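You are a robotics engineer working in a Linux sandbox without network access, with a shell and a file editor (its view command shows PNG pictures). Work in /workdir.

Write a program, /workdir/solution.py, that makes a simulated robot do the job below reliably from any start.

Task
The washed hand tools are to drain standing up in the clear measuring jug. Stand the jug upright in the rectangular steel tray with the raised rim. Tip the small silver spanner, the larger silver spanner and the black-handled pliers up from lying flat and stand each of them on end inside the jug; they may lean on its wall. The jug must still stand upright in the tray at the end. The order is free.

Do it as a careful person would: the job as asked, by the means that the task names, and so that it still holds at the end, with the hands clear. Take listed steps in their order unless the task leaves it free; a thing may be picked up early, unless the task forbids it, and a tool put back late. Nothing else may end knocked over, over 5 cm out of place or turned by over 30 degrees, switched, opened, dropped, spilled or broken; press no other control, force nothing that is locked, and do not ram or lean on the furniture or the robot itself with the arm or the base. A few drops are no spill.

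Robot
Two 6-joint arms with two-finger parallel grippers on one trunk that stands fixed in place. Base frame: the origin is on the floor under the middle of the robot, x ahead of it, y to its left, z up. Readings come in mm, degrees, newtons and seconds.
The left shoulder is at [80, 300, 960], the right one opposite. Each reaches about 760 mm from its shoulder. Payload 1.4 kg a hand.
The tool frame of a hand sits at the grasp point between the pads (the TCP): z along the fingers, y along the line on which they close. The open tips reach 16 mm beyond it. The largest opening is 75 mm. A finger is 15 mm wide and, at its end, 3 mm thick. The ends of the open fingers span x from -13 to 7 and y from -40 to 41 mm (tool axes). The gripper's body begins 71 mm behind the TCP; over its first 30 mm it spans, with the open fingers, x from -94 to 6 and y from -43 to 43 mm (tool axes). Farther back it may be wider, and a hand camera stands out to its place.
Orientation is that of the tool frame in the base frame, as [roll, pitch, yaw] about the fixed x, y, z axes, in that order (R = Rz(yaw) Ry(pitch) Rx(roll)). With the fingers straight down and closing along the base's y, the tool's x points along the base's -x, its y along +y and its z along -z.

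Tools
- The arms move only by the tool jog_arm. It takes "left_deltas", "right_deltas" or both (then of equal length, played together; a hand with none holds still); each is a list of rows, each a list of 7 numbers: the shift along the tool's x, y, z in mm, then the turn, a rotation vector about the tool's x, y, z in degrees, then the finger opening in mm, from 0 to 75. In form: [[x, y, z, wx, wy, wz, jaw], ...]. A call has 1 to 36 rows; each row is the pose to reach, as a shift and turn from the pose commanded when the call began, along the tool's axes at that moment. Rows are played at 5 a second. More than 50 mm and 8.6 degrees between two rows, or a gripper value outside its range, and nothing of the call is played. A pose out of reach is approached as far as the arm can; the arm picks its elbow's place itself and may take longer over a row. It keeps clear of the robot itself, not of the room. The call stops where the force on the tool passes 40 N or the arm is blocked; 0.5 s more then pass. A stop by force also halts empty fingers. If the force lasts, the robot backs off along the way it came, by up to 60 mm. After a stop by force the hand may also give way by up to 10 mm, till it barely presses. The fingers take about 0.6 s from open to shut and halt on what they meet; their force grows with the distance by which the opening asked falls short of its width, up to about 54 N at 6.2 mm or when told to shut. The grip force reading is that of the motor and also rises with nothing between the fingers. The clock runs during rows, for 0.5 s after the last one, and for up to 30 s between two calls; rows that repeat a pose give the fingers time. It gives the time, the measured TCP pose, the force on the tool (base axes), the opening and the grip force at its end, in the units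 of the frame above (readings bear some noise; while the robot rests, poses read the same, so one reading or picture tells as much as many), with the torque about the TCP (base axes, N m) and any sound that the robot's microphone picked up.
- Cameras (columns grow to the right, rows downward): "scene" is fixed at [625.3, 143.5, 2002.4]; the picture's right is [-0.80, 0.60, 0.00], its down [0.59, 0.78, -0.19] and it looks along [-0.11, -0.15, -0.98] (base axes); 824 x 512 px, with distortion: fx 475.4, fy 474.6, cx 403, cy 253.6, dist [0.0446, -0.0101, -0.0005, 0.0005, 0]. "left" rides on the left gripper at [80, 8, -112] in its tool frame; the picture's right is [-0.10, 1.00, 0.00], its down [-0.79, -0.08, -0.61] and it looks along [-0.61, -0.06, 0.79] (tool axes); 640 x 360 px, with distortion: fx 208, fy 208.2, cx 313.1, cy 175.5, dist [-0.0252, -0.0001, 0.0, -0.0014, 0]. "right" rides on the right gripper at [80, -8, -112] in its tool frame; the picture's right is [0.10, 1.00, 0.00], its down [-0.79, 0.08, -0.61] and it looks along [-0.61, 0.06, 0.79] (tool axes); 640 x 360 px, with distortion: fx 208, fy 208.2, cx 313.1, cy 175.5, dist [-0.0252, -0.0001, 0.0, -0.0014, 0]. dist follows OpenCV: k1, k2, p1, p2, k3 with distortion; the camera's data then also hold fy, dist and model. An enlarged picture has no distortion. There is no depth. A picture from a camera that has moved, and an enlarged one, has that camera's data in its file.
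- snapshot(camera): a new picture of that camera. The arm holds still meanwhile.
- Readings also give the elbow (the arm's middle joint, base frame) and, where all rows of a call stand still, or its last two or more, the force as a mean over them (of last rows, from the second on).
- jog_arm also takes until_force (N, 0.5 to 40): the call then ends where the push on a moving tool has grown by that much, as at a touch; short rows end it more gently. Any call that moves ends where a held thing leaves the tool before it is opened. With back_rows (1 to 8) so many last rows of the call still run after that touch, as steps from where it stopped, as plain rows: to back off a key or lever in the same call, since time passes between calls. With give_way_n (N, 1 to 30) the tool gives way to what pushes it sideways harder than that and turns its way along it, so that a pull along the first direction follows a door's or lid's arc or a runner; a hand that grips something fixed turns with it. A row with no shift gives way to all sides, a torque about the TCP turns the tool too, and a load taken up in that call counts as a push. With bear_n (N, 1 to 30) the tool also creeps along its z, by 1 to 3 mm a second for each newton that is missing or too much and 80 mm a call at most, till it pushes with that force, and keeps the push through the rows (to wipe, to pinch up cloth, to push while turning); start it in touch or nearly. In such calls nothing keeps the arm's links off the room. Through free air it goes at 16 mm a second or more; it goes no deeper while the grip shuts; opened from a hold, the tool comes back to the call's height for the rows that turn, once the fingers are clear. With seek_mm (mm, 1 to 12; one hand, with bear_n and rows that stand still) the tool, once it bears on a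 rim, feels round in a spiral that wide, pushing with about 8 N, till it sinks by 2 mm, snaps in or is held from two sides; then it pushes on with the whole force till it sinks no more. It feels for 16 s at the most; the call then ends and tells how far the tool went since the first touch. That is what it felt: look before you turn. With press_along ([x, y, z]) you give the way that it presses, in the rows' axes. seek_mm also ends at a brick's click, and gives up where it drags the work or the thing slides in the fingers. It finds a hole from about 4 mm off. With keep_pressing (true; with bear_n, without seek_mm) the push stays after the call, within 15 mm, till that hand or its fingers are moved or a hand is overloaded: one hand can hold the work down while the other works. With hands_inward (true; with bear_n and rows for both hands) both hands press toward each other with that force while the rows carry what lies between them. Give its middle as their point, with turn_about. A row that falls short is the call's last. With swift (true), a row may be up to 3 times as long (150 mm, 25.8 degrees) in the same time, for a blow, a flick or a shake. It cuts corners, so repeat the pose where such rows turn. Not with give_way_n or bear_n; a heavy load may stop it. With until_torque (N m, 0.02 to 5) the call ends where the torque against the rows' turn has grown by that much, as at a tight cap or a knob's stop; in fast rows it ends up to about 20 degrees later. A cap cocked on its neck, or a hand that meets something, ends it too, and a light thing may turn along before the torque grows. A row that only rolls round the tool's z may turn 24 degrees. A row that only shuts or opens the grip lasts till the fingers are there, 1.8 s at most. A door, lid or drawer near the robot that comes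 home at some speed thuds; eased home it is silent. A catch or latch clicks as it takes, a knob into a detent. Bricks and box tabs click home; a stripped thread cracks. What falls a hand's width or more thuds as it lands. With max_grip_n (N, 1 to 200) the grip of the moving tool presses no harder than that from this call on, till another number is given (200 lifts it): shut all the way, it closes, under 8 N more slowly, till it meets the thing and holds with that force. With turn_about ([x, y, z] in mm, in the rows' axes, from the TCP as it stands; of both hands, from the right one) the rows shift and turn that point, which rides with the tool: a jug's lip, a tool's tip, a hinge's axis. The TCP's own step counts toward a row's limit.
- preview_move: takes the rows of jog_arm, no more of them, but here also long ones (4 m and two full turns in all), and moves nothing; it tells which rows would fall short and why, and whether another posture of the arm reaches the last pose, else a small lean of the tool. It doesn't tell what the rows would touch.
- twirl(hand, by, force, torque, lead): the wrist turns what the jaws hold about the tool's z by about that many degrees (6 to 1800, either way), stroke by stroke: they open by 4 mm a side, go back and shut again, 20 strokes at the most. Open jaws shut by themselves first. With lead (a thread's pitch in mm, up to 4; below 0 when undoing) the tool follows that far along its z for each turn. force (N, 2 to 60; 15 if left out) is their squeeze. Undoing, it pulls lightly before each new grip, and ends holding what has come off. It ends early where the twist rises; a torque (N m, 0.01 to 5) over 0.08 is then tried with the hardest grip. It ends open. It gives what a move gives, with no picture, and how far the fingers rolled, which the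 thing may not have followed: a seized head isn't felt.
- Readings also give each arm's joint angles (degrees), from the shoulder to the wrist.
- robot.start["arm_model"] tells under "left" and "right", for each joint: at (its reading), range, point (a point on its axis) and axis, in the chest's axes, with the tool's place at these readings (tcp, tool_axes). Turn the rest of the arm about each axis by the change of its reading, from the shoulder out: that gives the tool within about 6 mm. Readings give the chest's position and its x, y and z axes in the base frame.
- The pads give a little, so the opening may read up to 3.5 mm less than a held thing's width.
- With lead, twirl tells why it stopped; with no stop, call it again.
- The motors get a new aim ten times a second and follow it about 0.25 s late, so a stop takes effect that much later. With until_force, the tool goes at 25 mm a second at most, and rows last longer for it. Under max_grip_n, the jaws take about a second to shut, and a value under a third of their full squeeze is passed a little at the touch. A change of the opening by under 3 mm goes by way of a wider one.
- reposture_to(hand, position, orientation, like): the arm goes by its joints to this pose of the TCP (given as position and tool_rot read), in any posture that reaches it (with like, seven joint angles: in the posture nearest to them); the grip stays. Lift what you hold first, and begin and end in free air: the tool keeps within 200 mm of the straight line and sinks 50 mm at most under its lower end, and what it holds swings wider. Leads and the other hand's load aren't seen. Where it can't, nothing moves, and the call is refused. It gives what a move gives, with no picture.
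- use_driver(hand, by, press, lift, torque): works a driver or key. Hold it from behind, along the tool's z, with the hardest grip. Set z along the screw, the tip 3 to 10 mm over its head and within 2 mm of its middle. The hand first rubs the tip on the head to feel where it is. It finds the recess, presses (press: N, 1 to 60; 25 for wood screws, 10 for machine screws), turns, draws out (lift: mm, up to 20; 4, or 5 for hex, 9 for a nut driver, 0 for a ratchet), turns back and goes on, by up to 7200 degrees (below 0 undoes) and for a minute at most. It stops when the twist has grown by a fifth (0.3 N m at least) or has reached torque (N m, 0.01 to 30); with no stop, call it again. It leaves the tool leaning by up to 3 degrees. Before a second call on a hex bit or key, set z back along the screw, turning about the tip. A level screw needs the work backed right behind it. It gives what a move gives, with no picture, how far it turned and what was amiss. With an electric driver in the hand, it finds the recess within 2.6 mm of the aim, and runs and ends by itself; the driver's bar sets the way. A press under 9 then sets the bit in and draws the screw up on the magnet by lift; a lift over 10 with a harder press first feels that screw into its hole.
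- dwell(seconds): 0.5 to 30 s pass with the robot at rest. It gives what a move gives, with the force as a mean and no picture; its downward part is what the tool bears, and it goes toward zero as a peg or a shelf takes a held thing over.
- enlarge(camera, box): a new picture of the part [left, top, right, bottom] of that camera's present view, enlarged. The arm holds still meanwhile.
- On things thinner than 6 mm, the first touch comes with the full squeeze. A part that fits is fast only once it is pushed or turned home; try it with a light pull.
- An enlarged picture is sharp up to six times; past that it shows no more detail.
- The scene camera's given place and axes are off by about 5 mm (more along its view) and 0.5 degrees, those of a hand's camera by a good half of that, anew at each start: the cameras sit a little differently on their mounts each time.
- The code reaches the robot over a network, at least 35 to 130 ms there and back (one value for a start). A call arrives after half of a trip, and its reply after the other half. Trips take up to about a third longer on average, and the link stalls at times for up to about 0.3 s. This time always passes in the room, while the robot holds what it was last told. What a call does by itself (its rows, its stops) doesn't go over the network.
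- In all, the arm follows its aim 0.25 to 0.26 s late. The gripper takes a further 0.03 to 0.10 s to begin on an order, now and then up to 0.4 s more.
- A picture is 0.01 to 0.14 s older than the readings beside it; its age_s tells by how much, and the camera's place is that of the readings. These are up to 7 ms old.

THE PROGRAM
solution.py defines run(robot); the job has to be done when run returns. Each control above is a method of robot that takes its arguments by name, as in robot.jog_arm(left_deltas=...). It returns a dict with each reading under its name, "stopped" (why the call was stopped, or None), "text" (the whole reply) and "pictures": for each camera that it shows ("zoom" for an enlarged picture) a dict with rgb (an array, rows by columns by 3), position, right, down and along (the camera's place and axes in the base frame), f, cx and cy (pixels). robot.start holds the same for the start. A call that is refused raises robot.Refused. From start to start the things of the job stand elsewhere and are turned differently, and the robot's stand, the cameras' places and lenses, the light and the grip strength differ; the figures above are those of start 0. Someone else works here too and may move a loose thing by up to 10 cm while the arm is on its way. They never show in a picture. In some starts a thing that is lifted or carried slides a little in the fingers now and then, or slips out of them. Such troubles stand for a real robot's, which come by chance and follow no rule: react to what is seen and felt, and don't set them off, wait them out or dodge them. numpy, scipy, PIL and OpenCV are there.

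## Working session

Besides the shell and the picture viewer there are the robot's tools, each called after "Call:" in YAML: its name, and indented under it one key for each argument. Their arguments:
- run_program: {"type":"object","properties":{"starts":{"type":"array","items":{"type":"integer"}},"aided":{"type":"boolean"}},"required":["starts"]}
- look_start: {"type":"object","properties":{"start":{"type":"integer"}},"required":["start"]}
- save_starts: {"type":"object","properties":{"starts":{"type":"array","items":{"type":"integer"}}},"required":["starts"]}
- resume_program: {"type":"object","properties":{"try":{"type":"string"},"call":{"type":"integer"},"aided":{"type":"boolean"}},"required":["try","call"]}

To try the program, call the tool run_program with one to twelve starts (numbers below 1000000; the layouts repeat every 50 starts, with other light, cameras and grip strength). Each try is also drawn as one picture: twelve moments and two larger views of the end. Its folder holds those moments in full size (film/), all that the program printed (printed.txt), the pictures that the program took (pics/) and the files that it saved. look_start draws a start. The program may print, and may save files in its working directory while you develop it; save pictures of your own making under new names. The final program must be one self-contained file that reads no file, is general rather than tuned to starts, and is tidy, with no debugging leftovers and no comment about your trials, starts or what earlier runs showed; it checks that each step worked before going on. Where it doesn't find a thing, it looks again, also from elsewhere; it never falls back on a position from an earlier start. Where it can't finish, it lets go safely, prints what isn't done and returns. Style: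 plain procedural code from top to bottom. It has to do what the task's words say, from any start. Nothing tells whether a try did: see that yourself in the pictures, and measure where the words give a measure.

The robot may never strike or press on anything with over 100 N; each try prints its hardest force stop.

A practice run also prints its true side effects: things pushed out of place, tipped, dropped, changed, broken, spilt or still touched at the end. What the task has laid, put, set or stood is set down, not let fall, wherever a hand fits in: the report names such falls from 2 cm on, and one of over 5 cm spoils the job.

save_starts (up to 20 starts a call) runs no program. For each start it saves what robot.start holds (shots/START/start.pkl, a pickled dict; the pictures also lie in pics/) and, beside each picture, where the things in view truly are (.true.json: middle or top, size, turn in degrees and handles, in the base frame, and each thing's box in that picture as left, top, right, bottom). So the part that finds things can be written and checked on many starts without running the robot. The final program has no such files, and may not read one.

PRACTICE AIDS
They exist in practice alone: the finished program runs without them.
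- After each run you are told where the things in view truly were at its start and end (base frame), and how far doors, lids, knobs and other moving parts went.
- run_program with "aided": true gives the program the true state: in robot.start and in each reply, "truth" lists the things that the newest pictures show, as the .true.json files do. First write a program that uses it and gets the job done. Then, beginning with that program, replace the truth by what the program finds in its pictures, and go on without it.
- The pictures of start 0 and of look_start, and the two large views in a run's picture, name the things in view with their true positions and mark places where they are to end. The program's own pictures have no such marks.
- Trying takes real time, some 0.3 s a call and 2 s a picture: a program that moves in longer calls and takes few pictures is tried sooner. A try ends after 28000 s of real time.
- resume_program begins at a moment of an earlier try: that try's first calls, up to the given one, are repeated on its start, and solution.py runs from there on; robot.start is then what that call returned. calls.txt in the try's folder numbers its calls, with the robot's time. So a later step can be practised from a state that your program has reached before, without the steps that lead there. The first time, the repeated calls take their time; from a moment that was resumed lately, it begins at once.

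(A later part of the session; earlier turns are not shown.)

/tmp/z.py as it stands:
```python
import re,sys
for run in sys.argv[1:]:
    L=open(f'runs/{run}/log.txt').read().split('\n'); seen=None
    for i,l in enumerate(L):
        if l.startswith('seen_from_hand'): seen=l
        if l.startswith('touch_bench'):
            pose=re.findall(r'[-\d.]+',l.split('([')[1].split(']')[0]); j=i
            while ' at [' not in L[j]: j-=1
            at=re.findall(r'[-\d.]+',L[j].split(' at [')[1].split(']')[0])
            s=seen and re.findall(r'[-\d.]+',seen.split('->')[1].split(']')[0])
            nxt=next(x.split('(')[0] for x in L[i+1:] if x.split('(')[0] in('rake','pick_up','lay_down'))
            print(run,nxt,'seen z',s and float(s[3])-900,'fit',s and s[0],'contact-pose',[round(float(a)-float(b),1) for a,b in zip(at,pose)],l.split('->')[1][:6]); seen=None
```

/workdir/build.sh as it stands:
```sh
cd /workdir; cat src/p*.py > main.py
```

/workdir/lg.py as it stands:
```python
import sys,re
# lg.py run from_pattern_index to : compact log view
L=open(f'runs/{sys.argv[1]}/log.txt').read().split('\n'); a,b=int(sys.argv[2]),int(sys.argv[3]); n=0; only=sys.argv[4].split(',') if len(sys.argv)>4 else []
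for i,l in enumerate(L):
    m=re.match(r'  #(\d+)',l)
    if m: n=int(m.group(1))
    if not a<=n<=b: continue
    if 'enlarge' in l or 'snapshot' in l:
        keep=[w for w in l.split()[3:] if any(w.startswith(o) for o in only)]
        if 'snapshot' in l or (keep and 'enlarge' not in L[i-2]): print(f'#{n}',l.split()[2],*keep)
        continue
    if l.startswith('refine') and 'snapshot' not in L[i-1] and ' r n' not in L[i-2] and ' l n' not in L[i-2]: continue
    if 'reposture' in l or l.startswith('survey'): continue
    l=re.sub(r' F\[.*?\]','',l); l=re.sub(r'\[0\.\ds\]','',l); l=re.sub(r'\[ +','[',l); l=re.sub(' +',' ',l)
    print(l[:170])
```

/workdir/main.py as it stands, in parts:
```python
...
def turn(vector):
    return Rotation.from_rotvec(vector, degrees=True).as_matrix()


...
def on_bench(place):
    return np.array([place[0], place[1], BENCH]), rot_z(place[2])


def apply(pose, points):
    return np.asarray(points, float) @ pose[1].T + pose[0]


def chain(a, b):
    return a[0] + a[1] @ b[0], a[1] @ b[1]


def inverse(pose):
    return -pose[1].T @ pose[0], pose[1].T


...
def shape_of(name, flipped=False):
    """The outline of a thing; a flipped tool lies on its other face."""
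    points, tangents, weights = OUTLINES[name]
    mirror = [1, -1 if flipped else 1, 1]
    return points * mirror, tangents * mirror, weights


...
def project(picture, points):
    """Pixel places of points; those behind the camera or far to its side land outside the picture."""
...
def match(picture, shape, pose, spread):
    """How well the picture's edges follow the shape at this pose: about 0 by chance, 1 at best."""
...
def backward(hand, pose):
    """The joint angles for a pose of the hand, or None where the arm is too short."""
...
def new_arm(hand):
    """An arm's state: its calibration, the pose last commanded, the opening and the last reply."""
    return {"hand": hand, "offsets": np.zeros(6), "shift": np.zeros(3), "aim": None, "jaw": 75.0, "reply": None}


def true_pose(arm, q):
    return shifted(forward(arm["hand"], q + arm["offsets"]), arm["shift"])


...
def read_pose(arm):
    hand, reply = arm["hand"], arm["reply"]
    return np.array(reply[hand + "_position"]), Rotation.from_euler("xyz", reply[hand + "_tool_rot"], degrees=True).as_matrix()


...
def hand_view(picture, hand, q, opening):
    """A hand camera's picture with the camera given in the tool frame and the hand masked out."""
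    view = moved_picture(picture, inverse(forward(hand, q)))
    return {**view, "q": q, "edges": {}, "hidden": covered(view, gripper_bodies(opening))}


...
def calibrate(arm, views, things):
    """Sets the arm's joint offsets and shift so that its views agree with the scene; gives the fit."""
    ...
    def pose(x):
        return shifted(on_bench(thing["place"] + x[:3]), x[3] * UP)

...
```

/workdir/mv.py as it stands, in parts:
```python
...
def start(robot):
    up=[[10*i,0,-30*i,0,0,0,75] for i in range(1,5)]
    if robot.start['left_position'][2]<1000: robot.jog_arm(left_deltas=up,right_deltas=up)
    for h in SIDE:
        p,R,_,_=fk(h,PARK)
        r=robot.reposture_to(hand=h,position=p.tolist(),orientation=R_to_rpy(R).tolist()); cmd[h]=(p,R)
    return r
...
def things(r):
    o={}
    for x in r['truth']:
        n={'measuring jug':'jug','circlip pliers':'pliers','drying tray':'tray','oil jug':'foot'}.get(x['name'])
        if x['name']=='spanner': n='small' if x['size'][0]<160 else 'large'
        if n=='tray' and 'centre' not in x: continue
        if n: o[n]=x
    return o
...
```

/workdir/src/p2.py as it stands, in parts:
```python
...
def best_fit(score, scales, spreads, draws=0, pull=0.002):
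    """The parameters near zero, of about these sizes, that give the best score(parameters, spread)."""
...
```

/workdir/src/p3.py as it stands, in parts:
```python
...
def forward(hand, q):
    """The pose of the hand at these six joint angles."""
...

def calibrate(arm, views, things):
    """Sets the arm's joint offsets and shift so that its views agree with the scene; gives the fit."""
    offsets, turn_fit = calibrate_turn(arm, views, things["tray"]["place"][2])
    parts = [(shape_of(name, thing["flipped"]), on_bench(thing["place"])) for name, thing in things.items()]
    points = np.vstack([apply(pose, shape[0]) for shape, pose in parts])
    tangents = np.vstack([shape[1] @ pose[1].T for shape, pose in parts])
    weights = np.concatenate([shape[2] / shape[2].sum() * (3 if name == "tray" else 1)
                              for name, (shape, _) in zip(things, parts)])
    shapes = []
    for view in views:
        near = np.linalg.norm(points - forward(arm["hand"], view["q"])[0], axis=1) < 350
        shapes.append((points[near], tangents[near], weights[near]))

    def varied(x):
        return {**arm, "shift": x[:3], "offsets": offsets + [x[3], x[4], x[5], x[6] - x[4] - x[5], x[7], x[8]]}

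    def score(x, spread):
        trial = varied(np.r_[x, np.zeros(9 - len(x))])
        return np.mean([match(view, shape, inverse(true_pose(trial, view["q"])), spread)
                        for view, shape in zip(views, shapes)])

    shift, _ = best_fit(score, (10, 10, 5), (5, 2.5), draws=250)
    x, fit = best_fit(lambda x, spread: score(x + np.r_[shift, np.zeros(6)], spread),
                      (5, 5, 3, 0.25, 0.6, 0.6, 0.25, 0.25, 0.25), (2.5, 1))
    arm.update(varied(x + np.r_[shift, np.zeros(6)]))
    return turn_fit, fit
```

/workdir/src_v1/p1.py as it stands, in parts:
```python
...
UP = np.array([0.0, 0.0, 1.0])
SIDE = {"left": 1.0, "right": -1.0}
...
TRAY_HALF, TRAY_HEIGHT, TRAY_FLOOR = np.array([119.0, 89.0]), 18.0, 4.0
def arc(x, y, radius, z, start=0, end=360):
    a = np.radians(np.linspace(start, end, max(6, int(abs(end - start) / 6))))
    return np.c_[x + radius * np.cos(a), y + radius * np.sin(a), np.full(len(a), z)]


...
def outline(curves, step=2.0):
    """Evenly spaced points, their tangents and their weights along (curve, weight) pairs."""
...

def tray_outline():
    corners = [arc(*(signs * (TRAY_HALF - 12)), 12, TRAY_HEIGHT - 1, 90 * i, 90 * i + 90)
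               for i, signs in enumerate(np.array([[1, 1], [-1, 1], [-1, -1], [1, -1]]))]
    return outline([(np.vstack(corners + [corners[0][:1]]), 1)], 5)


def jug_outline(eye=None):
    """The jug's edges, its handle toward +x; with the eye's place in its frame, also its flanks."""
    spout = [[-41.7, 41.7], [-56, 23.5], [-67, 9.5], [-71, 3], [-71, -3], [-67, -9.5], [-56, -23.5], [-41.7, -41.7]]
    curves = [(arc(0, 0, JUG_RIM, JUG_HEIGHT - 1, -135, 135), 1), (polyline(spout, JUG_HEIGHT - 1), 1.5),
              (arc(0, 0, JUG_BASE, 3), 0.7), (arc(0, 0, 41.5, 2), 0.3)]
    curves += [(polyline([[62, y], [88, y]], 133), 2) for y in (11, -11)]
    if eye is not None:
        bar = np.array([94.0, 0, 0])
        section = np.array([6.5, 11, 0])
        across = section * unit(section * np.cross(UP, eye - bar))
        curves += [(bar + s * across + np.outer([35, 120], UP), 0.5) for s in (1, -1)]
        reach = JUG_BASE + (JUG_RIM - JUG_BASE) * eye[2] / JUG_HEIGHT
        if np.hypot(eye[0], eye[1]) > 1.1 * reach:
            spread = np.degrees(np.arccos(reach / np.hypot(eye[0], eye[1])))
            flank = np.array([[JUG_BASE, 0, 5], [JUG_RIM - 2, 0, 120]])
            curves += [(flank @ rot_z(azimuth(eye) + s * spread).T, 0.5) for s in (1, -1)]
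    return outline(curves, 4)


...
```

```bash
cd /workdir && cat > t_cal2.py <<'EOF'
import re,glob,json,sys,pickle,cv2,numpy as np
from main import *
import main
np.set_printoptions(precision=1,suppress=True,linewidth=200)
def load(f):
    j=json.load(open(f[:-4]+'.json')); p={k:(np.array(v) if isinstance(v,list) else v) for k,v in j.items()}
    p['rgb']=cv2.imread(f)[...,::-1].copy(); return p
def campose(p):
    M=np.array([p['right'],p['down'],p['along']]).T; u,s,vt=np.linalg.svd(M); return p['position'],u@vt
def run_views(run,hand):
    st=int(run.split('start')[1]); S=pickle.load(open(f'shots/{st}/start.pkl','rb'))
    tool=read_pose({'hand':hand,'reply':S}); pic=S['pictures'][hand]
    cin=chain(inverse(tool),campose({k:np.array(v) for k,v in pic.items() if k in('position','right','down','along')}))
    L=open(f'runs/{run}/log.txt').read().split('\n'); views=[]; things={}
    for l in L:
        m=re.match(r'refine\(pic (.*?) \[.*?\] (False|True) \(5.*-> \([\d.]+,\[(.*?)\]',l)
        if m and m.group(1)!='jug': things[m.group(1)]={'place':np.array(m.group(3).split(),float),'flipped':m.group(2)=='True'}
        m=re.match(rf'  #(\d+) snapshot {hand}',l)
        if m:
            n=int(m.group(1)); f=[x for x in glob.glob(f'runs/{run}/pics/*_{hand}.png') if abs(int(x.split('/')[-1][:3])-n)<=0]
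            p=load(f[0]); q=backward(hand,chain(campose(p),inverse(cin))); views.append(hand_view(p,hand,q,75))
        if l.startswith('CAL '+hand): break
    return views,things
def overlay(view,arm,things,s=2):
    im=cv2.resize(view['rgb'][...,::-1],None,fx=s,fy=s,interpolation=cv2.INTER_CUBIC); P=inverse(true_pose(arm,view['q']))
    for n,t in things.items():
        uv=project(view,apply(chain(P,on_bench(t['place'])),shape_of(n,t['flipped'])[0]))
        for u,v in (uv+.5)*s-.5:
            if 0<=u<im.shape[1] and 0<=v<im.shape[0]: cv2.circle(im,(int(round(u)),int(round(v))),1,(0,0,255),-1)
    return im
if __name__=='__main__':
    run,hand=sys.argv[1:3]; V,T=run_views(run,hand); a=new_arm(hand); print(calibrate(a,V,T),a['offsets'],a['shift'])
    ims=[]
    for v in V[:3]:
        im=overlay(v,a,T,4); c=project(v,apply(inverse(true_pose(a,v['q'])),on_bench(T['tray']['place'])[0]))*4
        x,y=int(np.clip(c[0]-400,0,2560-800)),int(np.clip(c[1]-300,0,1440-600)); ims.append(im[y:y+600,x:x+800])
    cv2.imwrite('/tmp/o.png',np.hstack(ims[:2]))
EOF
python t_cal2.py 015_start9 left
```

```text
Traceback (most recent call last):
  File "/workdir/t_cal2.py", line 32, in <module>
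    run,hand=sys.argv[1:3]; V,T=run_views(run,hand); a=new_arm(hand); print(calibrate(a,V,T),a['offsets'],a['shift'])
                                ~~~~~~~~~^^^^^^^^^^
  File "/workdir/t_cal2.py", line 21, in run_views
    p=load(f[0]); q=backward(hand,chain(campose(p),inverse(cin))); views.append(hand_view(p,hand,q,75))
           ~^^^
IndexError: list index out of range
```

View /tmp/o.png

```text
The path /tmp/o.png does not exist. Please provide a valid path.
```

```bash
cd /workdir && grep -n "snapshot" runs/015_start9/log.txt | cut -c1-40 | head -10; ls runs/015_start9/pics | grep -v zoom | grep png | tr '\n' ' '; sed -n 18,24p runs/015_start9/calls.txt | cut -c1-100
```

```text
35:  #19 snapshot right jug[543,-331,972
37:  #21 snapshot right jug[543,-331,972
39:  #23 snapshot right jug[543,-331,972
56:  #32 snapshot left jug[543,-331,972]
58:  #34 snapshot left jug[543,-331,972]
60:  #36 snapshot left jug[543,-331,972]
62:  #38 snapshot left jug[543,-331,972]
65:  #41 snapshot left jug[543,-331,972]
136:  #84 snapshot left jug[674,2,976]y-
156:  #93 snapshot left jug[674,2,976]y-
000_left.png 000_right.png 000_scene.png 021_right.png 024_right.png 026_right.png 037_left.png 040_left.png 043_left.png 045_left.png 050_left.png 101_left.png 111_left.png 141_left.png 183_left.png 211_left.png 236_left.png 280_left.png 308_left.png 343_left.png 18 19.6 s jog_arm
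19 19.6 s snapshot
20 24.2 s jog_arm
21 24.2 s snapshot
22 28.8 s jog_arm
23 29.0 s snapshot
24 34.8 s jog_arm
```

```bash
cd /workdir && python - <<'EOF'
import re
s=open('t_cal2.py').read()
s=s.replace("""n=int(m.group(1)); f=[x for x in glob.glob(f'runs/{run}/pics/*_{hand}.png') if abs(int(x.split('/')[-1][:3])-n)<=0]
            p=load(f[0]);""","""p=load(sorted(glob.glob(f'runs/{run}/pics/*_{hand}.png'))[1+len(views)]);""")
open('t_cal2.py','w').write(s)
EOF
python t_cal2.py 015_start9 left
```

```text
(np.float64(0.46247843012207246), np.float64(0.5338112072951303)) [ 0.3 -0.5 -0.2  3.1  2.3 -6.1] [ -5.2 -19.1   8.2]
```

View /tmp/o.png

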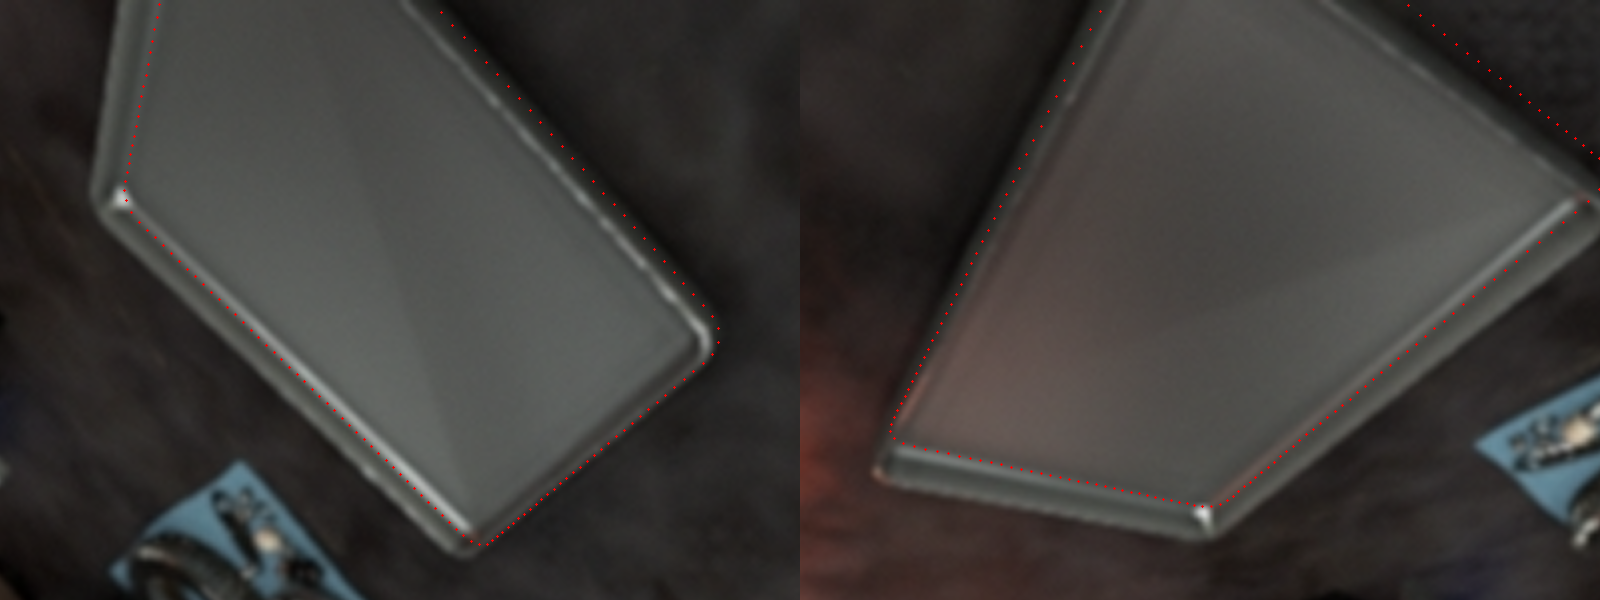

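```bash
cd /workdir && python - <<'EOF'
import json,glob,cv2,numpy as np
for s in (9,14,19):
    for x in json.load(open(glob.glob(f'shots/{s}/pics/*scene.true.json')[0] if glob.glob(f'shots/{s}/pics/*scene.true.json') else glob.glob(f'shots/{s}/*scene*true.json')[0])):
        if isinstance(x,dict) and 'tray' in x['name']: print(x)
ims=[]
for r in ('015_start14','015_start19'):
    f=sorted(glob.glob(f'runs/{r}/pics/*_left.png'))[2]
    im=cv2.imread(f); ims.append(cv2.resize(im[20:320,150:490],None,fx=2.4,fy=2.4,interpolation=cv2.INTER_CUBIC))
cv2.imwrite('/tmp/o.png',np.hstack(ims))
EOF
```

```text
(no output)
```

View /tmp/o.png

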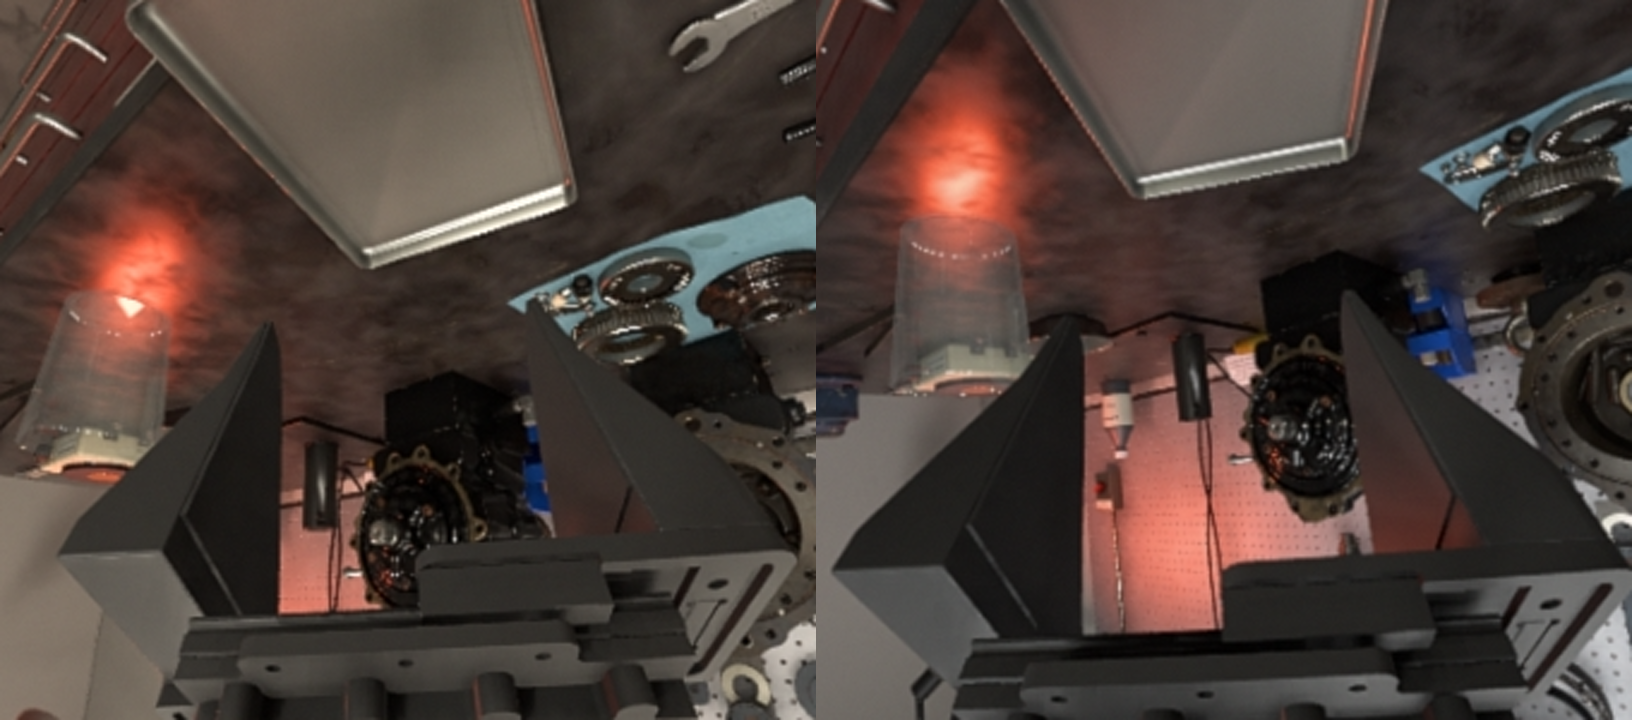

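```bash
cd /workdir && python /tmp/z.py 013_start16 014_start16 015_start9 015_start19 015_start14 | awk '!s[$1]++'; ls runs; cat > t_cal3.py <<'EOF'
from t_cal2 import *
def tray2(eye,inset,z,w):
    P,T,W=OUTLINES['tray']; N=np.cross(T,UP)  # outward
    far=((eye-P)*N).sum(1)<0
    Q=P-inset*N; Q[:,2]=z
    return np.vstack([P,Q[far]]),np.vstack([T,T[far]]),np.r_[W,w*W[far]]
if __name__=='__main__':
  for run in ('015_start9','015_start14','015_start19','014_start16'):
   for hand in SIDE:
    V,T=run_views(run,hand); a=new_arm(hand); f=calibrate(a,V,T); tp=on_bench(T['tray']['place']); out=[]
    for v in V[:3]:
        P=chain(inverse(true_pose(a,v['q'])),tp); eye=apply(inverse(P),v['position'])
        sh=tray2(eye,9,5,1)
        x,s=best_fit(lambda x,sp:match(v,sh,chain(P,(x[:3],turn(x[3:]))),sp),(8,8,8,.3,.3,.3),(2.5,1),300)
        out.append(f'{x[:3]} {s:.2f}')
    print(run,hand,np.round(f,2).tolist(),*out)
EOF
python t_cal3.py
```

```text
002_start1
003_start7
004_start7
005_start7
006_start0
006_start2
006_start9
007_start4
008_start16
009_start11
009_start54
009_start66
010_start0
010_start8
010_start9
011_start9
012_start10
012_start16
013_start16
014_start16
015_start14
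015_start19
015_start9
015_start9 left [0.46, 0.53] [-2.2  8.4 22. ] 0.68 [ 0.5  9.7 22.7] 0.64 [ 5.5  6.1 22.9] 0.74
015_start9 right [0.51, 0.81] [ 0.1  0.4 -1. ] 0.81 [ 1.2 -1.5 -1.4] 0.68 [0.5 0.7 2.7] 0.69
015_start14 left [0.42, 0.6] [ 9.9 -0.4  8.8] 0.70 [ 9.  -1.3  9.6] 0.65 [ 8.9 -0.3 10.2] 0.75
015_start14 right [0.48, 0.74] [3.  2.8 5.4] 0.82 [6.  3.  4.8] 0.74 [ 4.5 -0.4  6.3] 0.69
015_start19 left [0.42, 0.5] [ 6.3  7.9 14.5] 0.71 [11.8 -1.6 14. ] 0.66 [ 2.7 -7.9 15.5] 0.74
015_start19 right [0.47, 0.81] [ 2.6  8.4 29.8] 0.82 [ 8.2 11.5 26.5] 0.78 [11.2  5.3 28.9] 0.72Traceback (most recent call last):
  File "/tmp/z.py", line 3, in <module>
    L=open(f'runs/{run}/log.txt').read().split('\n'); seen=None
      ~~~~^^^^^^^^^^^^^^^^^^^^^^^
FileNotFoundError: [Errno 2] No such file or directory: 'runs/013_start16/log.txt'
Traceback (most recent call last):
  File "/workdir/t_cal3.py", line 10, in <module>
    V,T=run_views(run,hand); a=new_arm(hand); f=calibrate(a,V,T); tp=on_bench(T['tray']['place']); out=[]
        ~~~~~~~~~^^^^^^^^^^
  File "/workdir/t_cal2.py", line 14, in run_views
    L=open(f'runs/{run}/log.txt').read().split('\n'); views=[]; things={}
      ~~~~^^^^^^^^^^^^^^^^^^^^^^^
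FileNotFoundError: [Errno 2] No such file or directory: 'runs/014_start16/log.txt'
```

```bash
cd /workdir && python /tmp/z.py 015_start9 015_start19 015_start14; for r in 015_start9 015_start19 015_start14; do echo $r; grep -n "lower_to_touch" runs/$r/log.txt | head -1; python lg.py $r 44 64 | grep " r n" | cut -c1-120 | sed -n '1,14p'; done
```

```text
015_start9 rake seen z 23.200000000000045 fit 0.75 contact-pose [-2.5, -0.8, -7.3]  True 
015_start9 pick_up seen z -1.8999999999999773 fit 0.51 contact-pose [1.8, 0.9, 16.4]  True 
015_start9 rake seen z 21.5 fit 0.78 contact-pose [-1.6, -0.5, -19.5]  True 
015_start9 rake seen z 1.1000000000000227 fit 0.69 contact-pose [-0.3, -0.7, 1.0]  True 
015_start9 pick_up seen z -9.799999999999955 fit 0.58 contact-pose [-0.3, 3.0, 10.1]  True 
015_start9 rake seen z -2.6000000000000227 fit 0.58 contact-pose [-0.2, -0.7, 4.6]  True 
015_start9 pick_up seen z 0.5 fit 0.47 contact-pose [-0.3, -1.2, -1.1]  True 
015_start9 lay_down seen z None fit None contact-pose [-1.0, -1.0, 1.8]  True 
015_start9 pick_up seen z -9.399999999999977 fit 0.61 contact-pose [-2.0, 2.2, 14.0]  True 
015_start19 pick_up seen z -8.100000000000023 fit 0.52 contact-pose [0.1, -3.1, 16.9]  True 
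015_start19 lay_down seen z None fit None contact-pose [1.1, 0.5, 0.0]  True 
015_start19 pick_up seen z -4.0 fit 0.51 contact-pose [0.6, 1.1, 3.0]  True 
015_start19 pick_up seen z -10.799999999999955 fit 0.65 contact-pose [0.7, 0.8, 11.6]  True 
015_start19 rake seen z -2.3999999999999773 fit 0.53 contact-pose [0.0, -1.4, 20.2]  True 
015_start19 rake seen z -21.700000000000045 fit 0.52 contact-pose [2.0, -0.7, 19.0]  True 
015_start19 pick_up seen z 9.200000000000045 fit 0.62 contact-pose [1.5, 0.3, -4.0]  True 
015_start19 lay_down seen z None fit None contact-pose [8.1, -1.5, 1.9]  True 
015_start19 pick_up seen z 7.899999999999977 fit 0.60 contact-pose [0.1, 1.3, -4.3]  True 
015_start14 pick_up seen z 1.0 fit 0.80 contact-pose [0.8, -0.2, 1.5]  True 
015_start14 lay_down seen z None fit None contact-pose [1.6, 1.3, 0.2]  True 
015_start14 pick_up seen z -0.7000000000000455 fit 0.69 contact-pose [0.1, 0.3, 2.4]  True 
015_start14 pick_up seen z -8.700000000000045 fit 0.70 contact-pose [1.1, 1.2, 7.8]  True 
015_start14 pick_up seen z -3.7999999999999545 fit 0.58 contact-pose [-0.2, -0.1, 11.3]  True 
015_start9
105:lower_to_touch(right 1026.33 5) -> True [0.0s]
 #49 t79.5 r n20 err [-0.8 0.1 3.9] [0.1 -0.5 0.1] at [500.6 -375.2 1105.5] w50.1/50 g0.0 
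 #51 t82.1 r n10 err [-0.2 0.3 5.1] [0.1 -0.5 0. ] at [501.5 -375.2 1042. ] w50.1/50 g0.0 
 #52 t83.3 r n1 err [-0. -0.1 4.5] [0. -0.4 -0. ] at [501.3 -375.7 1041.3] w5.0/0 g59.3 
 #53 t85.7 r n9 err [-6. -0.1 -15.4] [-0.2 3. 0.1] at [495.9 -375.7 1060.5] w4.9/0 g59.3 
 #54 t87.6 r n7 err [-6.7 -0.8 -17.6] [-0.2 3.2 0.1] at [495.5 -376.4 1078.8] w4.9/0 g58.9 
 #55 t93.0 r n24 err [-6.1 -6.7 -26.4] [-3.1 4.7 -0.1] at [627.4 -56.5 1069.4] w4.9/0 g58.9 
 #57 t95.0 r n7 err [-4.3 -5.5 -18.9] [-2.3 3.4 -0.2] at [629.1 -55.6 1062.9] w4.9/0 g58.4 
 #58 t95.8 r n1 err [-3.7 -4.8 -13.9] [-1.9 2.9 -0.2] at [629.8 -55.1 1064.9] w4.9/0 g59.0 
 #59 t96.6 r n1 err [-3.4 -4.8 -15.8] [-2. 3. -0.2] at [630.1 -55. 1058.5] w4.9/0 g58.5 
 #60 t97.3 r n1 err [-3. -4.3 -16.4] [-2. 2.9 -0.2] at [630.2 -54.9 1054.3] w4.9/0 g59.2 
 #61 t98.1 r n1 err [-1.6 -3.7 -16.7] [-1.8 2.5 -0.2] at [631.7 -54.3 1049.8] w4.9/0 g58.8 
 #62 t98.8 r n1 err [-1.1 -3. -13.2] [-1.5 2.1 -0.2] at [632.5 -53.9 1050.3] w4.9/0 g59.0 
 #63 t99.6 r n1 err [-1.2 -2.8 -9.1] [-1.3 1.7 -0.2] at [632. -52.9 1049. ] w4.9/0 g58.9 
 #64 t100.3 r n1 err [0.1 -2.2 -5.2] [-1. 1.3 -0.1] at [632.7 -52.4 1049.6] w4.9/0 g59.0 
015_start19
106:lower_to_touch(right 1018.17 5) -> True [0.0s]
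 #52 t80.7 r n18 err [-1.5 -1.3 -0.2] [0.2 0.1 -0.5] at [574.6 -433.5 1104.6] w49.8/50 g0.1 
 #54 t83.5 r n10 err [-0.3 -2.6 -6.4] [0.4 0.8 -0.5] at [576.1 -434.8 1033.4] w49.8/50 g0.0 
 #55 t84.6 r n1 err [-0.3 -2.3 -6.4] [0.1 0.7 -0.2] at [575.8 -435.2 1033.2] w7.7/0 g53.7 
 #56 t87.0 r n9 err [-4.3 -0.7 -5.5] [0.1 1.2 -0.2] at [571.6 -433.5 1074.6] w7.7/0 g53.2 
 #57 t88.0 r n1 err [-4.7 -1.5 -3.4] [0.1 1.1 -0.3] at [571. -434.3 1074.9] w7.6/0 g54.0 
 #58 t93.1 r n22 err [-4.3 -3.7 -5.8] [-0.8 1.6 0.4] at [581.5 -125.1 1072.7] w7.6/0 g53.9 
 #60 t95.7 r n9 err [-2.6 -2.8 -12.9] [-1. 2.2 0.3] at [583.1 -123.8 1040.7] w7.6/0 g54.4 
 #61 t96.5 r n1 err [-1.8 -2.4 -9.6] [-0.8 1.5 0.3] at [584. -123.4 1038.9] w7.6/0 g54.2 
 #62 t97.3 r n1 err [-0.8 -1.9 -6.2] [-0.7 1.2 0.2] at [584.9 -123. 1038.5] w7.6/0 g53.8 
 #63 t98.0 r n1 err [-1.7 -2. -2.3] [-0.6 0.7 0.2] at [584.1 -123.7 1038.1] w7.6/0 g54.0 
 #64 t98.8 r n1 err [-1.8 -2.2 1.5] [-0.5 0.4 0.3] at [583.8 -123.8 1038. ] w7.6/0 g53.9 
015_start14
94:lower_to_touch(right 1021.87 5) -> True [0.0s]
 #46 t81.4 r n16 err [-2. -1.7 2. ] [-0.1 -0. -0.5] at [482.5 -408.5 1107.6] w50.1/50 g0.2 
 #48 t84.2 r n10 err [0.3 -2.3 -2.9] [0.1 1. -0.6] at [484.6 -409.1 1037.1] w50.1/50 g0.1 
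 #49 t85.4 r n1 err [-0.5 -1.1 -3.5] [0.2 0.9 -0.3] at [484.1 -407.9 1036.9] w3.9/0 g59.7 
 #50 t87.8 r n9 err [-3.9 -0.5 -4.7] [0.1 1.2 -0.2] at [480.6 -407.3 1075.7] w3.9/0 g59.8 
 #51 t88.6 r n1 err [-3.3 -0.8 -4.7] [0. 1.1 -0.2] at [481.1 -407.5 1077.2] w3.9/0 g59.9 
 #52 t94.2 r n25 err [-2.7 -1.6 -4.9] [-1.1 1.3 0.4] at [471.1 -35.1 1077.5] w3.9/0 g60.1 
 #54 t96.8 r n9 err [-1.8 -1.9 -10.3] [-1.6 2. 0.3] at [471.7 -34.7 1045.1] w3.9/0 g59.8 
 #55 t97.6 r n1 err [-0.6 -0.6 -7.6] [-1.2 1.4 0.3] at [472.8 -33.9 1043.3] w3.9/0 g60.3 
 #56 t98.4 r n1 err [-1.3 -0.7 -4. ] [-1. 1.2 0.3] at [472.3 -34.1 1043.5] w3.9/0 g60.1 
 #57 t99.2 r n1 err [-2.4 -1.1 -0.4] [-0.8 0.8 0.3] at [471.5 -34.7 1042.5] w3.9/0 g60.1 
 #58 t100.0 r n1 err [-3. -1.9 3. ] [-0.5 0.5 0.4] at [471. -35.1 1042.9] w3.9/0 g60.1 
 #59 t100.8 r n1 err [-3. -3. 6.9] [-0.3 0.3 0.2] at [470.9 -36.2 1042.3] w3.9/0 g60.5 
 #60 t102.3 r n1 err [-3.1 -3.3 7.2] [-0.3 0.3 0.3] at [470.6 -36.5 1042.1] w29.4/30 g0.1 
 #61 t104.9 r n10 err [1.3 0.8 -5.2] [-0.3 0.5 -0. ] at [474.8 -32.6 1094.5] w29.4/30 g0.1 
```

```bash
cd /workdir && python - <<'EOF'
import re
s=open('src/p1.py').read()
old=s[s.index('def tray_outline():'):s.index('def jug_outline')]
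new='''def tray_outline(eye=None):
    """The tray's rim; with the eye's place in its frame, also the foot of the walls that face the eye."""
    corners = [arc(*(signs * (TRAY_HALF - 12)), 12, TRAY_HEIGHT - 1, 90 * i, 90 * i + 90)
               for i, signs in enumerate(np.array([[1, 1], [-1, 1], [-1, -1], [1, -1]]))]
    points, tangents, weights = outline([(np.vstack(corners + [corners[0][:1]]), 1)], 5)
    inward = np.cross(UP, tangents)
    facing = ((eye - points) * inward).sum(1) > 0 if eye is not None else np.zeros(len(points), bool)
    foot = points + FOOT[0] * inward - FOOT[1] * UP
    return np.vstack([points, foot[facing]]), np.vstack([tangents, tangents[facing]]), np.r_[weights, weights[facing]]


FOOT = [9, 12]


'''
s=s.replace(old,new); open('src/p1.py','w').write(s)
s=open('src/p3.py').read()
old=s[s.index('    parts = [(shape_of(name'):s.index('    def varied(x):')]
new='''    shapes = [seen_near(view, forward(arm["hand"], view["q"] + offsets), things) for view in views]

'''
s=s.replace(old,new)
s=s.replace('''def calibrate(arm, views, things):''','''def seen_near(view, pose, things):
    """One shape, in the base frame, of all the edges of the things near a hand at this pose."""
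    parts = []
    for name, thing in things.items():
        frame = on_bench(thing["place"])
        eye = apply(chain(inverse(frame), pose), view["position"])
        points, tangents, weights = tray_outline(eye) if name == "tray" else shape_of(name, thing["flipped"])
        parts.append((apply(frame, points), tangents @ frame[1].T, weights / weights.sum() * (3 if name == "tray" else 1)))
    points, tangents, weights = (np.concatenate(part) for part in zip(*parts))
    near = np.linalg.norm(points - pose[0], axis=1) < 350
    return points[near], tangents[near], weights[near]


def calibrate(arm, views, things):''')
s=s.replace("best_fit(score, (10, 10, 5), (5, 2.5), draws=250)","best_fit(score, (12, 12, 10), (4, 2, 1), draws=900)")
open('src/p3.py','w').write(s)
EOF
sh build.sh; cat > t_cal3.py <<'EOF'
from t_cal2 import *
import time
R=[(run,hand,*run_views(run,hand)) for run in ('015_start9','015_start14','015_start19') for hand in SIDE]
for foot in ([9,12],[6,12],[7,9],[11,13]):
    main.FOOT[:]=foot; o=[]; t=time.time()
    for run,hand,V,T in R:
        a=new_arm(hand); f=calibrate(a,V,T); p=true_pose(a,V[1]['q'])[0]-forward(hand,V[1]['q'])[0]
        o.append(f'{f[1]:.2f} {p}')
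    print(foot,*o,round(time.time()-t))
EOF
python t_cal3.py; grep -h CAL runs/015_start9/log.txt runs/015_start14/log.txt runs/015_start19/log.txt
```

```text
[9, 12] 0.50 [ -5.   -3.6 -10.8] 0.71 [-14.3  -4.6   8.2] 0.55 [-2.4 -2.3  2.1] 0.68 [ 7.2 -2.9 -1.8] 0.53 [-6.6 -6.7 10.6] 0.69 [ 1.1  0.4 -3.5] 12
[6, 12] 0.50 [ -5.4  -2.9 -10.9] 0.71 [-14.7  -5.1   8.7] 0.59 [-2.1 -3.2  1.7] 0.73 [ 4.5 -2.8  0.2] 0.52 [-4.9 -9.6 11.2] 0.74 [-1.8  1.7 -1.1] 12
[7, 9] 0.51 [ -5.5  -3.1 -10.1] 0.71 [-14.9  -4.9   8.8] 0.59 [-1.9 -2.8  2.1] 0.73 [ 4.6 -2.6  0.5] 0.53 [-6.3 -6.8 12.6] 0.72 [-1.7  1.4 -0.3] 12
[11, 13] 0.50 [ -4.5  -3.7 -12.1] 0.70 [-14.   -5.1   7.3] 0.53 [-3.2 -2.5  2.6] 0.62 [ 8.1 -3.2 -2.6] 0.50 [-6.5 -7.7  9.7] 0.65 [ 2.3 -0.5 -5. ] 12
CAL right [-0.1 -0.2 -0.  -3.2  0.2  0.8] [-24.3  -9.2  -1.9] (0.52,0.79)
CAL left [ 0.4 -0.7 -0.   3.2  2.2 -6.2] [ -2.4 -17.9   7.6] (0.46,0.53)
CAL right [-0.8  0.6  0.7 -1.6  1.3 -2.7] [-8.5  3.1  6.8] (0.48,0.74)
CAL left [-0.4 -0.1  0.3  0.5 -1.1  1.6] [ 1.7 -3.1  3.6] (0.41,0.60)
CAL right [ 0.3 -0.6 -0.4  0.7  0.8 -2.3] [-4.6  1.  14.1] (0.47,0.81)
CAL left [ 0.6  0.  -0.6 -2.3  1.  -2.2] [-12.   -7.7   6.4] (0.42,0.51)
```

```bash
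cd /workdir && cat > t_cal3.py <<'EOF'
from t_cal2 import *
import time
def old(run,hand):
    l=[l for l in open(f'runs/{run}/log.txt') if l.startswith('CAL '+hand)][0]; g=re.findall(r'\[(.*?)\]',l)
    return {**new_arm(hand),'offsets':np.array(g[0].split(),float),'shift':np.array(g[1].split(),float)}
R=[(run,hand,*run_views(run,hand)) for run in ('015_start9','015_start14','015_start19') for hand in SIDE]
if __name__=='__main__':
  for foot in ([9,12],[6,12],[7,9]):
    main.FOOT[:]=foot; print(foot)
    for run,hand,V,T in R:
        a=new_arm(hand); f=calibrate(a,V,T); o=old(run,hand)
        per=[round(match(v,seen_near(v,true_pose(a,v['q']),T),inverse(true_pose(a,v['q'])),1),2) for v in V]
        print('  ',run,hand,f'{f[1]:.2f}',per,[ (true_pose(a,v['q'])[0]-true_pose(o,v['q'])[0]).round().astype(int).tolist() for v in (V[1],V[-1])])
EOF
python t_cal3.py
```

```text
[9, 12]
   015_start9 left 0.50 [0.59, 0.62, 0.55, 0.27, 0.57] [[6, 1, -18], [6, 3, -17]]
   015_start9 right 0.71 [0.82, 0.67, 0.69] [[0, 0, 1], [0, 0, 0]]
   015_start14 left 0.55 [0.53, 0.58, 0.51, 0.58, 0.55] [[-1, 1, 0], [-1, 0, 0]]
   015_start14 right 0.68 [0.75, 0.66, 0.64] [[4, -1, -3], [3, 0, -3]]
   015_start19 left 0.53 [0.59, 0.58, 0.5, 0.36, 0.56] [[-2, 7, -5], [0, 7, -5]]
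   015_start19 right 0.69 [0.75, 0.64, 0.62] [[8, 2, -23], [8, 2, -23]]
[6, 12]
   015_start9 left 0.50 [0.6, 0.64, 0.54, 0.26, 0.57] [[6, 2, -18], [6, 4, -17]]
   015_start9 right 0.71 [0.8, 0.66, 0.7] [[0, 0, 1], [-1, 0, 1]]
   015_start14 left 0.59 [0.66, 0.59, 0.55, 0.58, 0.54] [[-1, 0, 0], [-1, 0, 0]]
   015_start14 right 0.73 [0.79, 0.71, 0.7] [[1, 0, -1], [1, 0, -1]]
   015_start19 left 0.52 [0.65, 0.54, 0.52, 0.37, 0.55] [[0, 4, -4], [1, 5, -4]]
   015_start19 right 0.74 [0.82, 0.69, 0.69] [[5, 4, -21], [6, 4, -21]]
[7, 9]
   015_start9 left 0.51 [0.62, 0.64, 0.55, 0.29, 0.56] [[6, 2, -18], [6, 4, -17]]
   015_start9 right 0.71 [0.79, 0.64, 0.72] [[0, 0, 1], [-1, 0, 1]]
   015_start14 left 0.59 [0.65, 0.59, 0.56, 0.58, 0.54] [[0, 0, 0], [-1, 0, 0]]
   015_start14 right 0.73 [0.79, 0.71, 0.7] [[1, 0, -1], [1, 0, -1]]
   015_start19 left 0.53 [0.65, 0.56, 0.49, 0.37, 0.55] [[-1, 7, -3], [0, 6, -3]]
   015_start19 right 0.72 [0.81, 0.67, 0.66] [[6, 3, -20], [6, 4, -20]]
```

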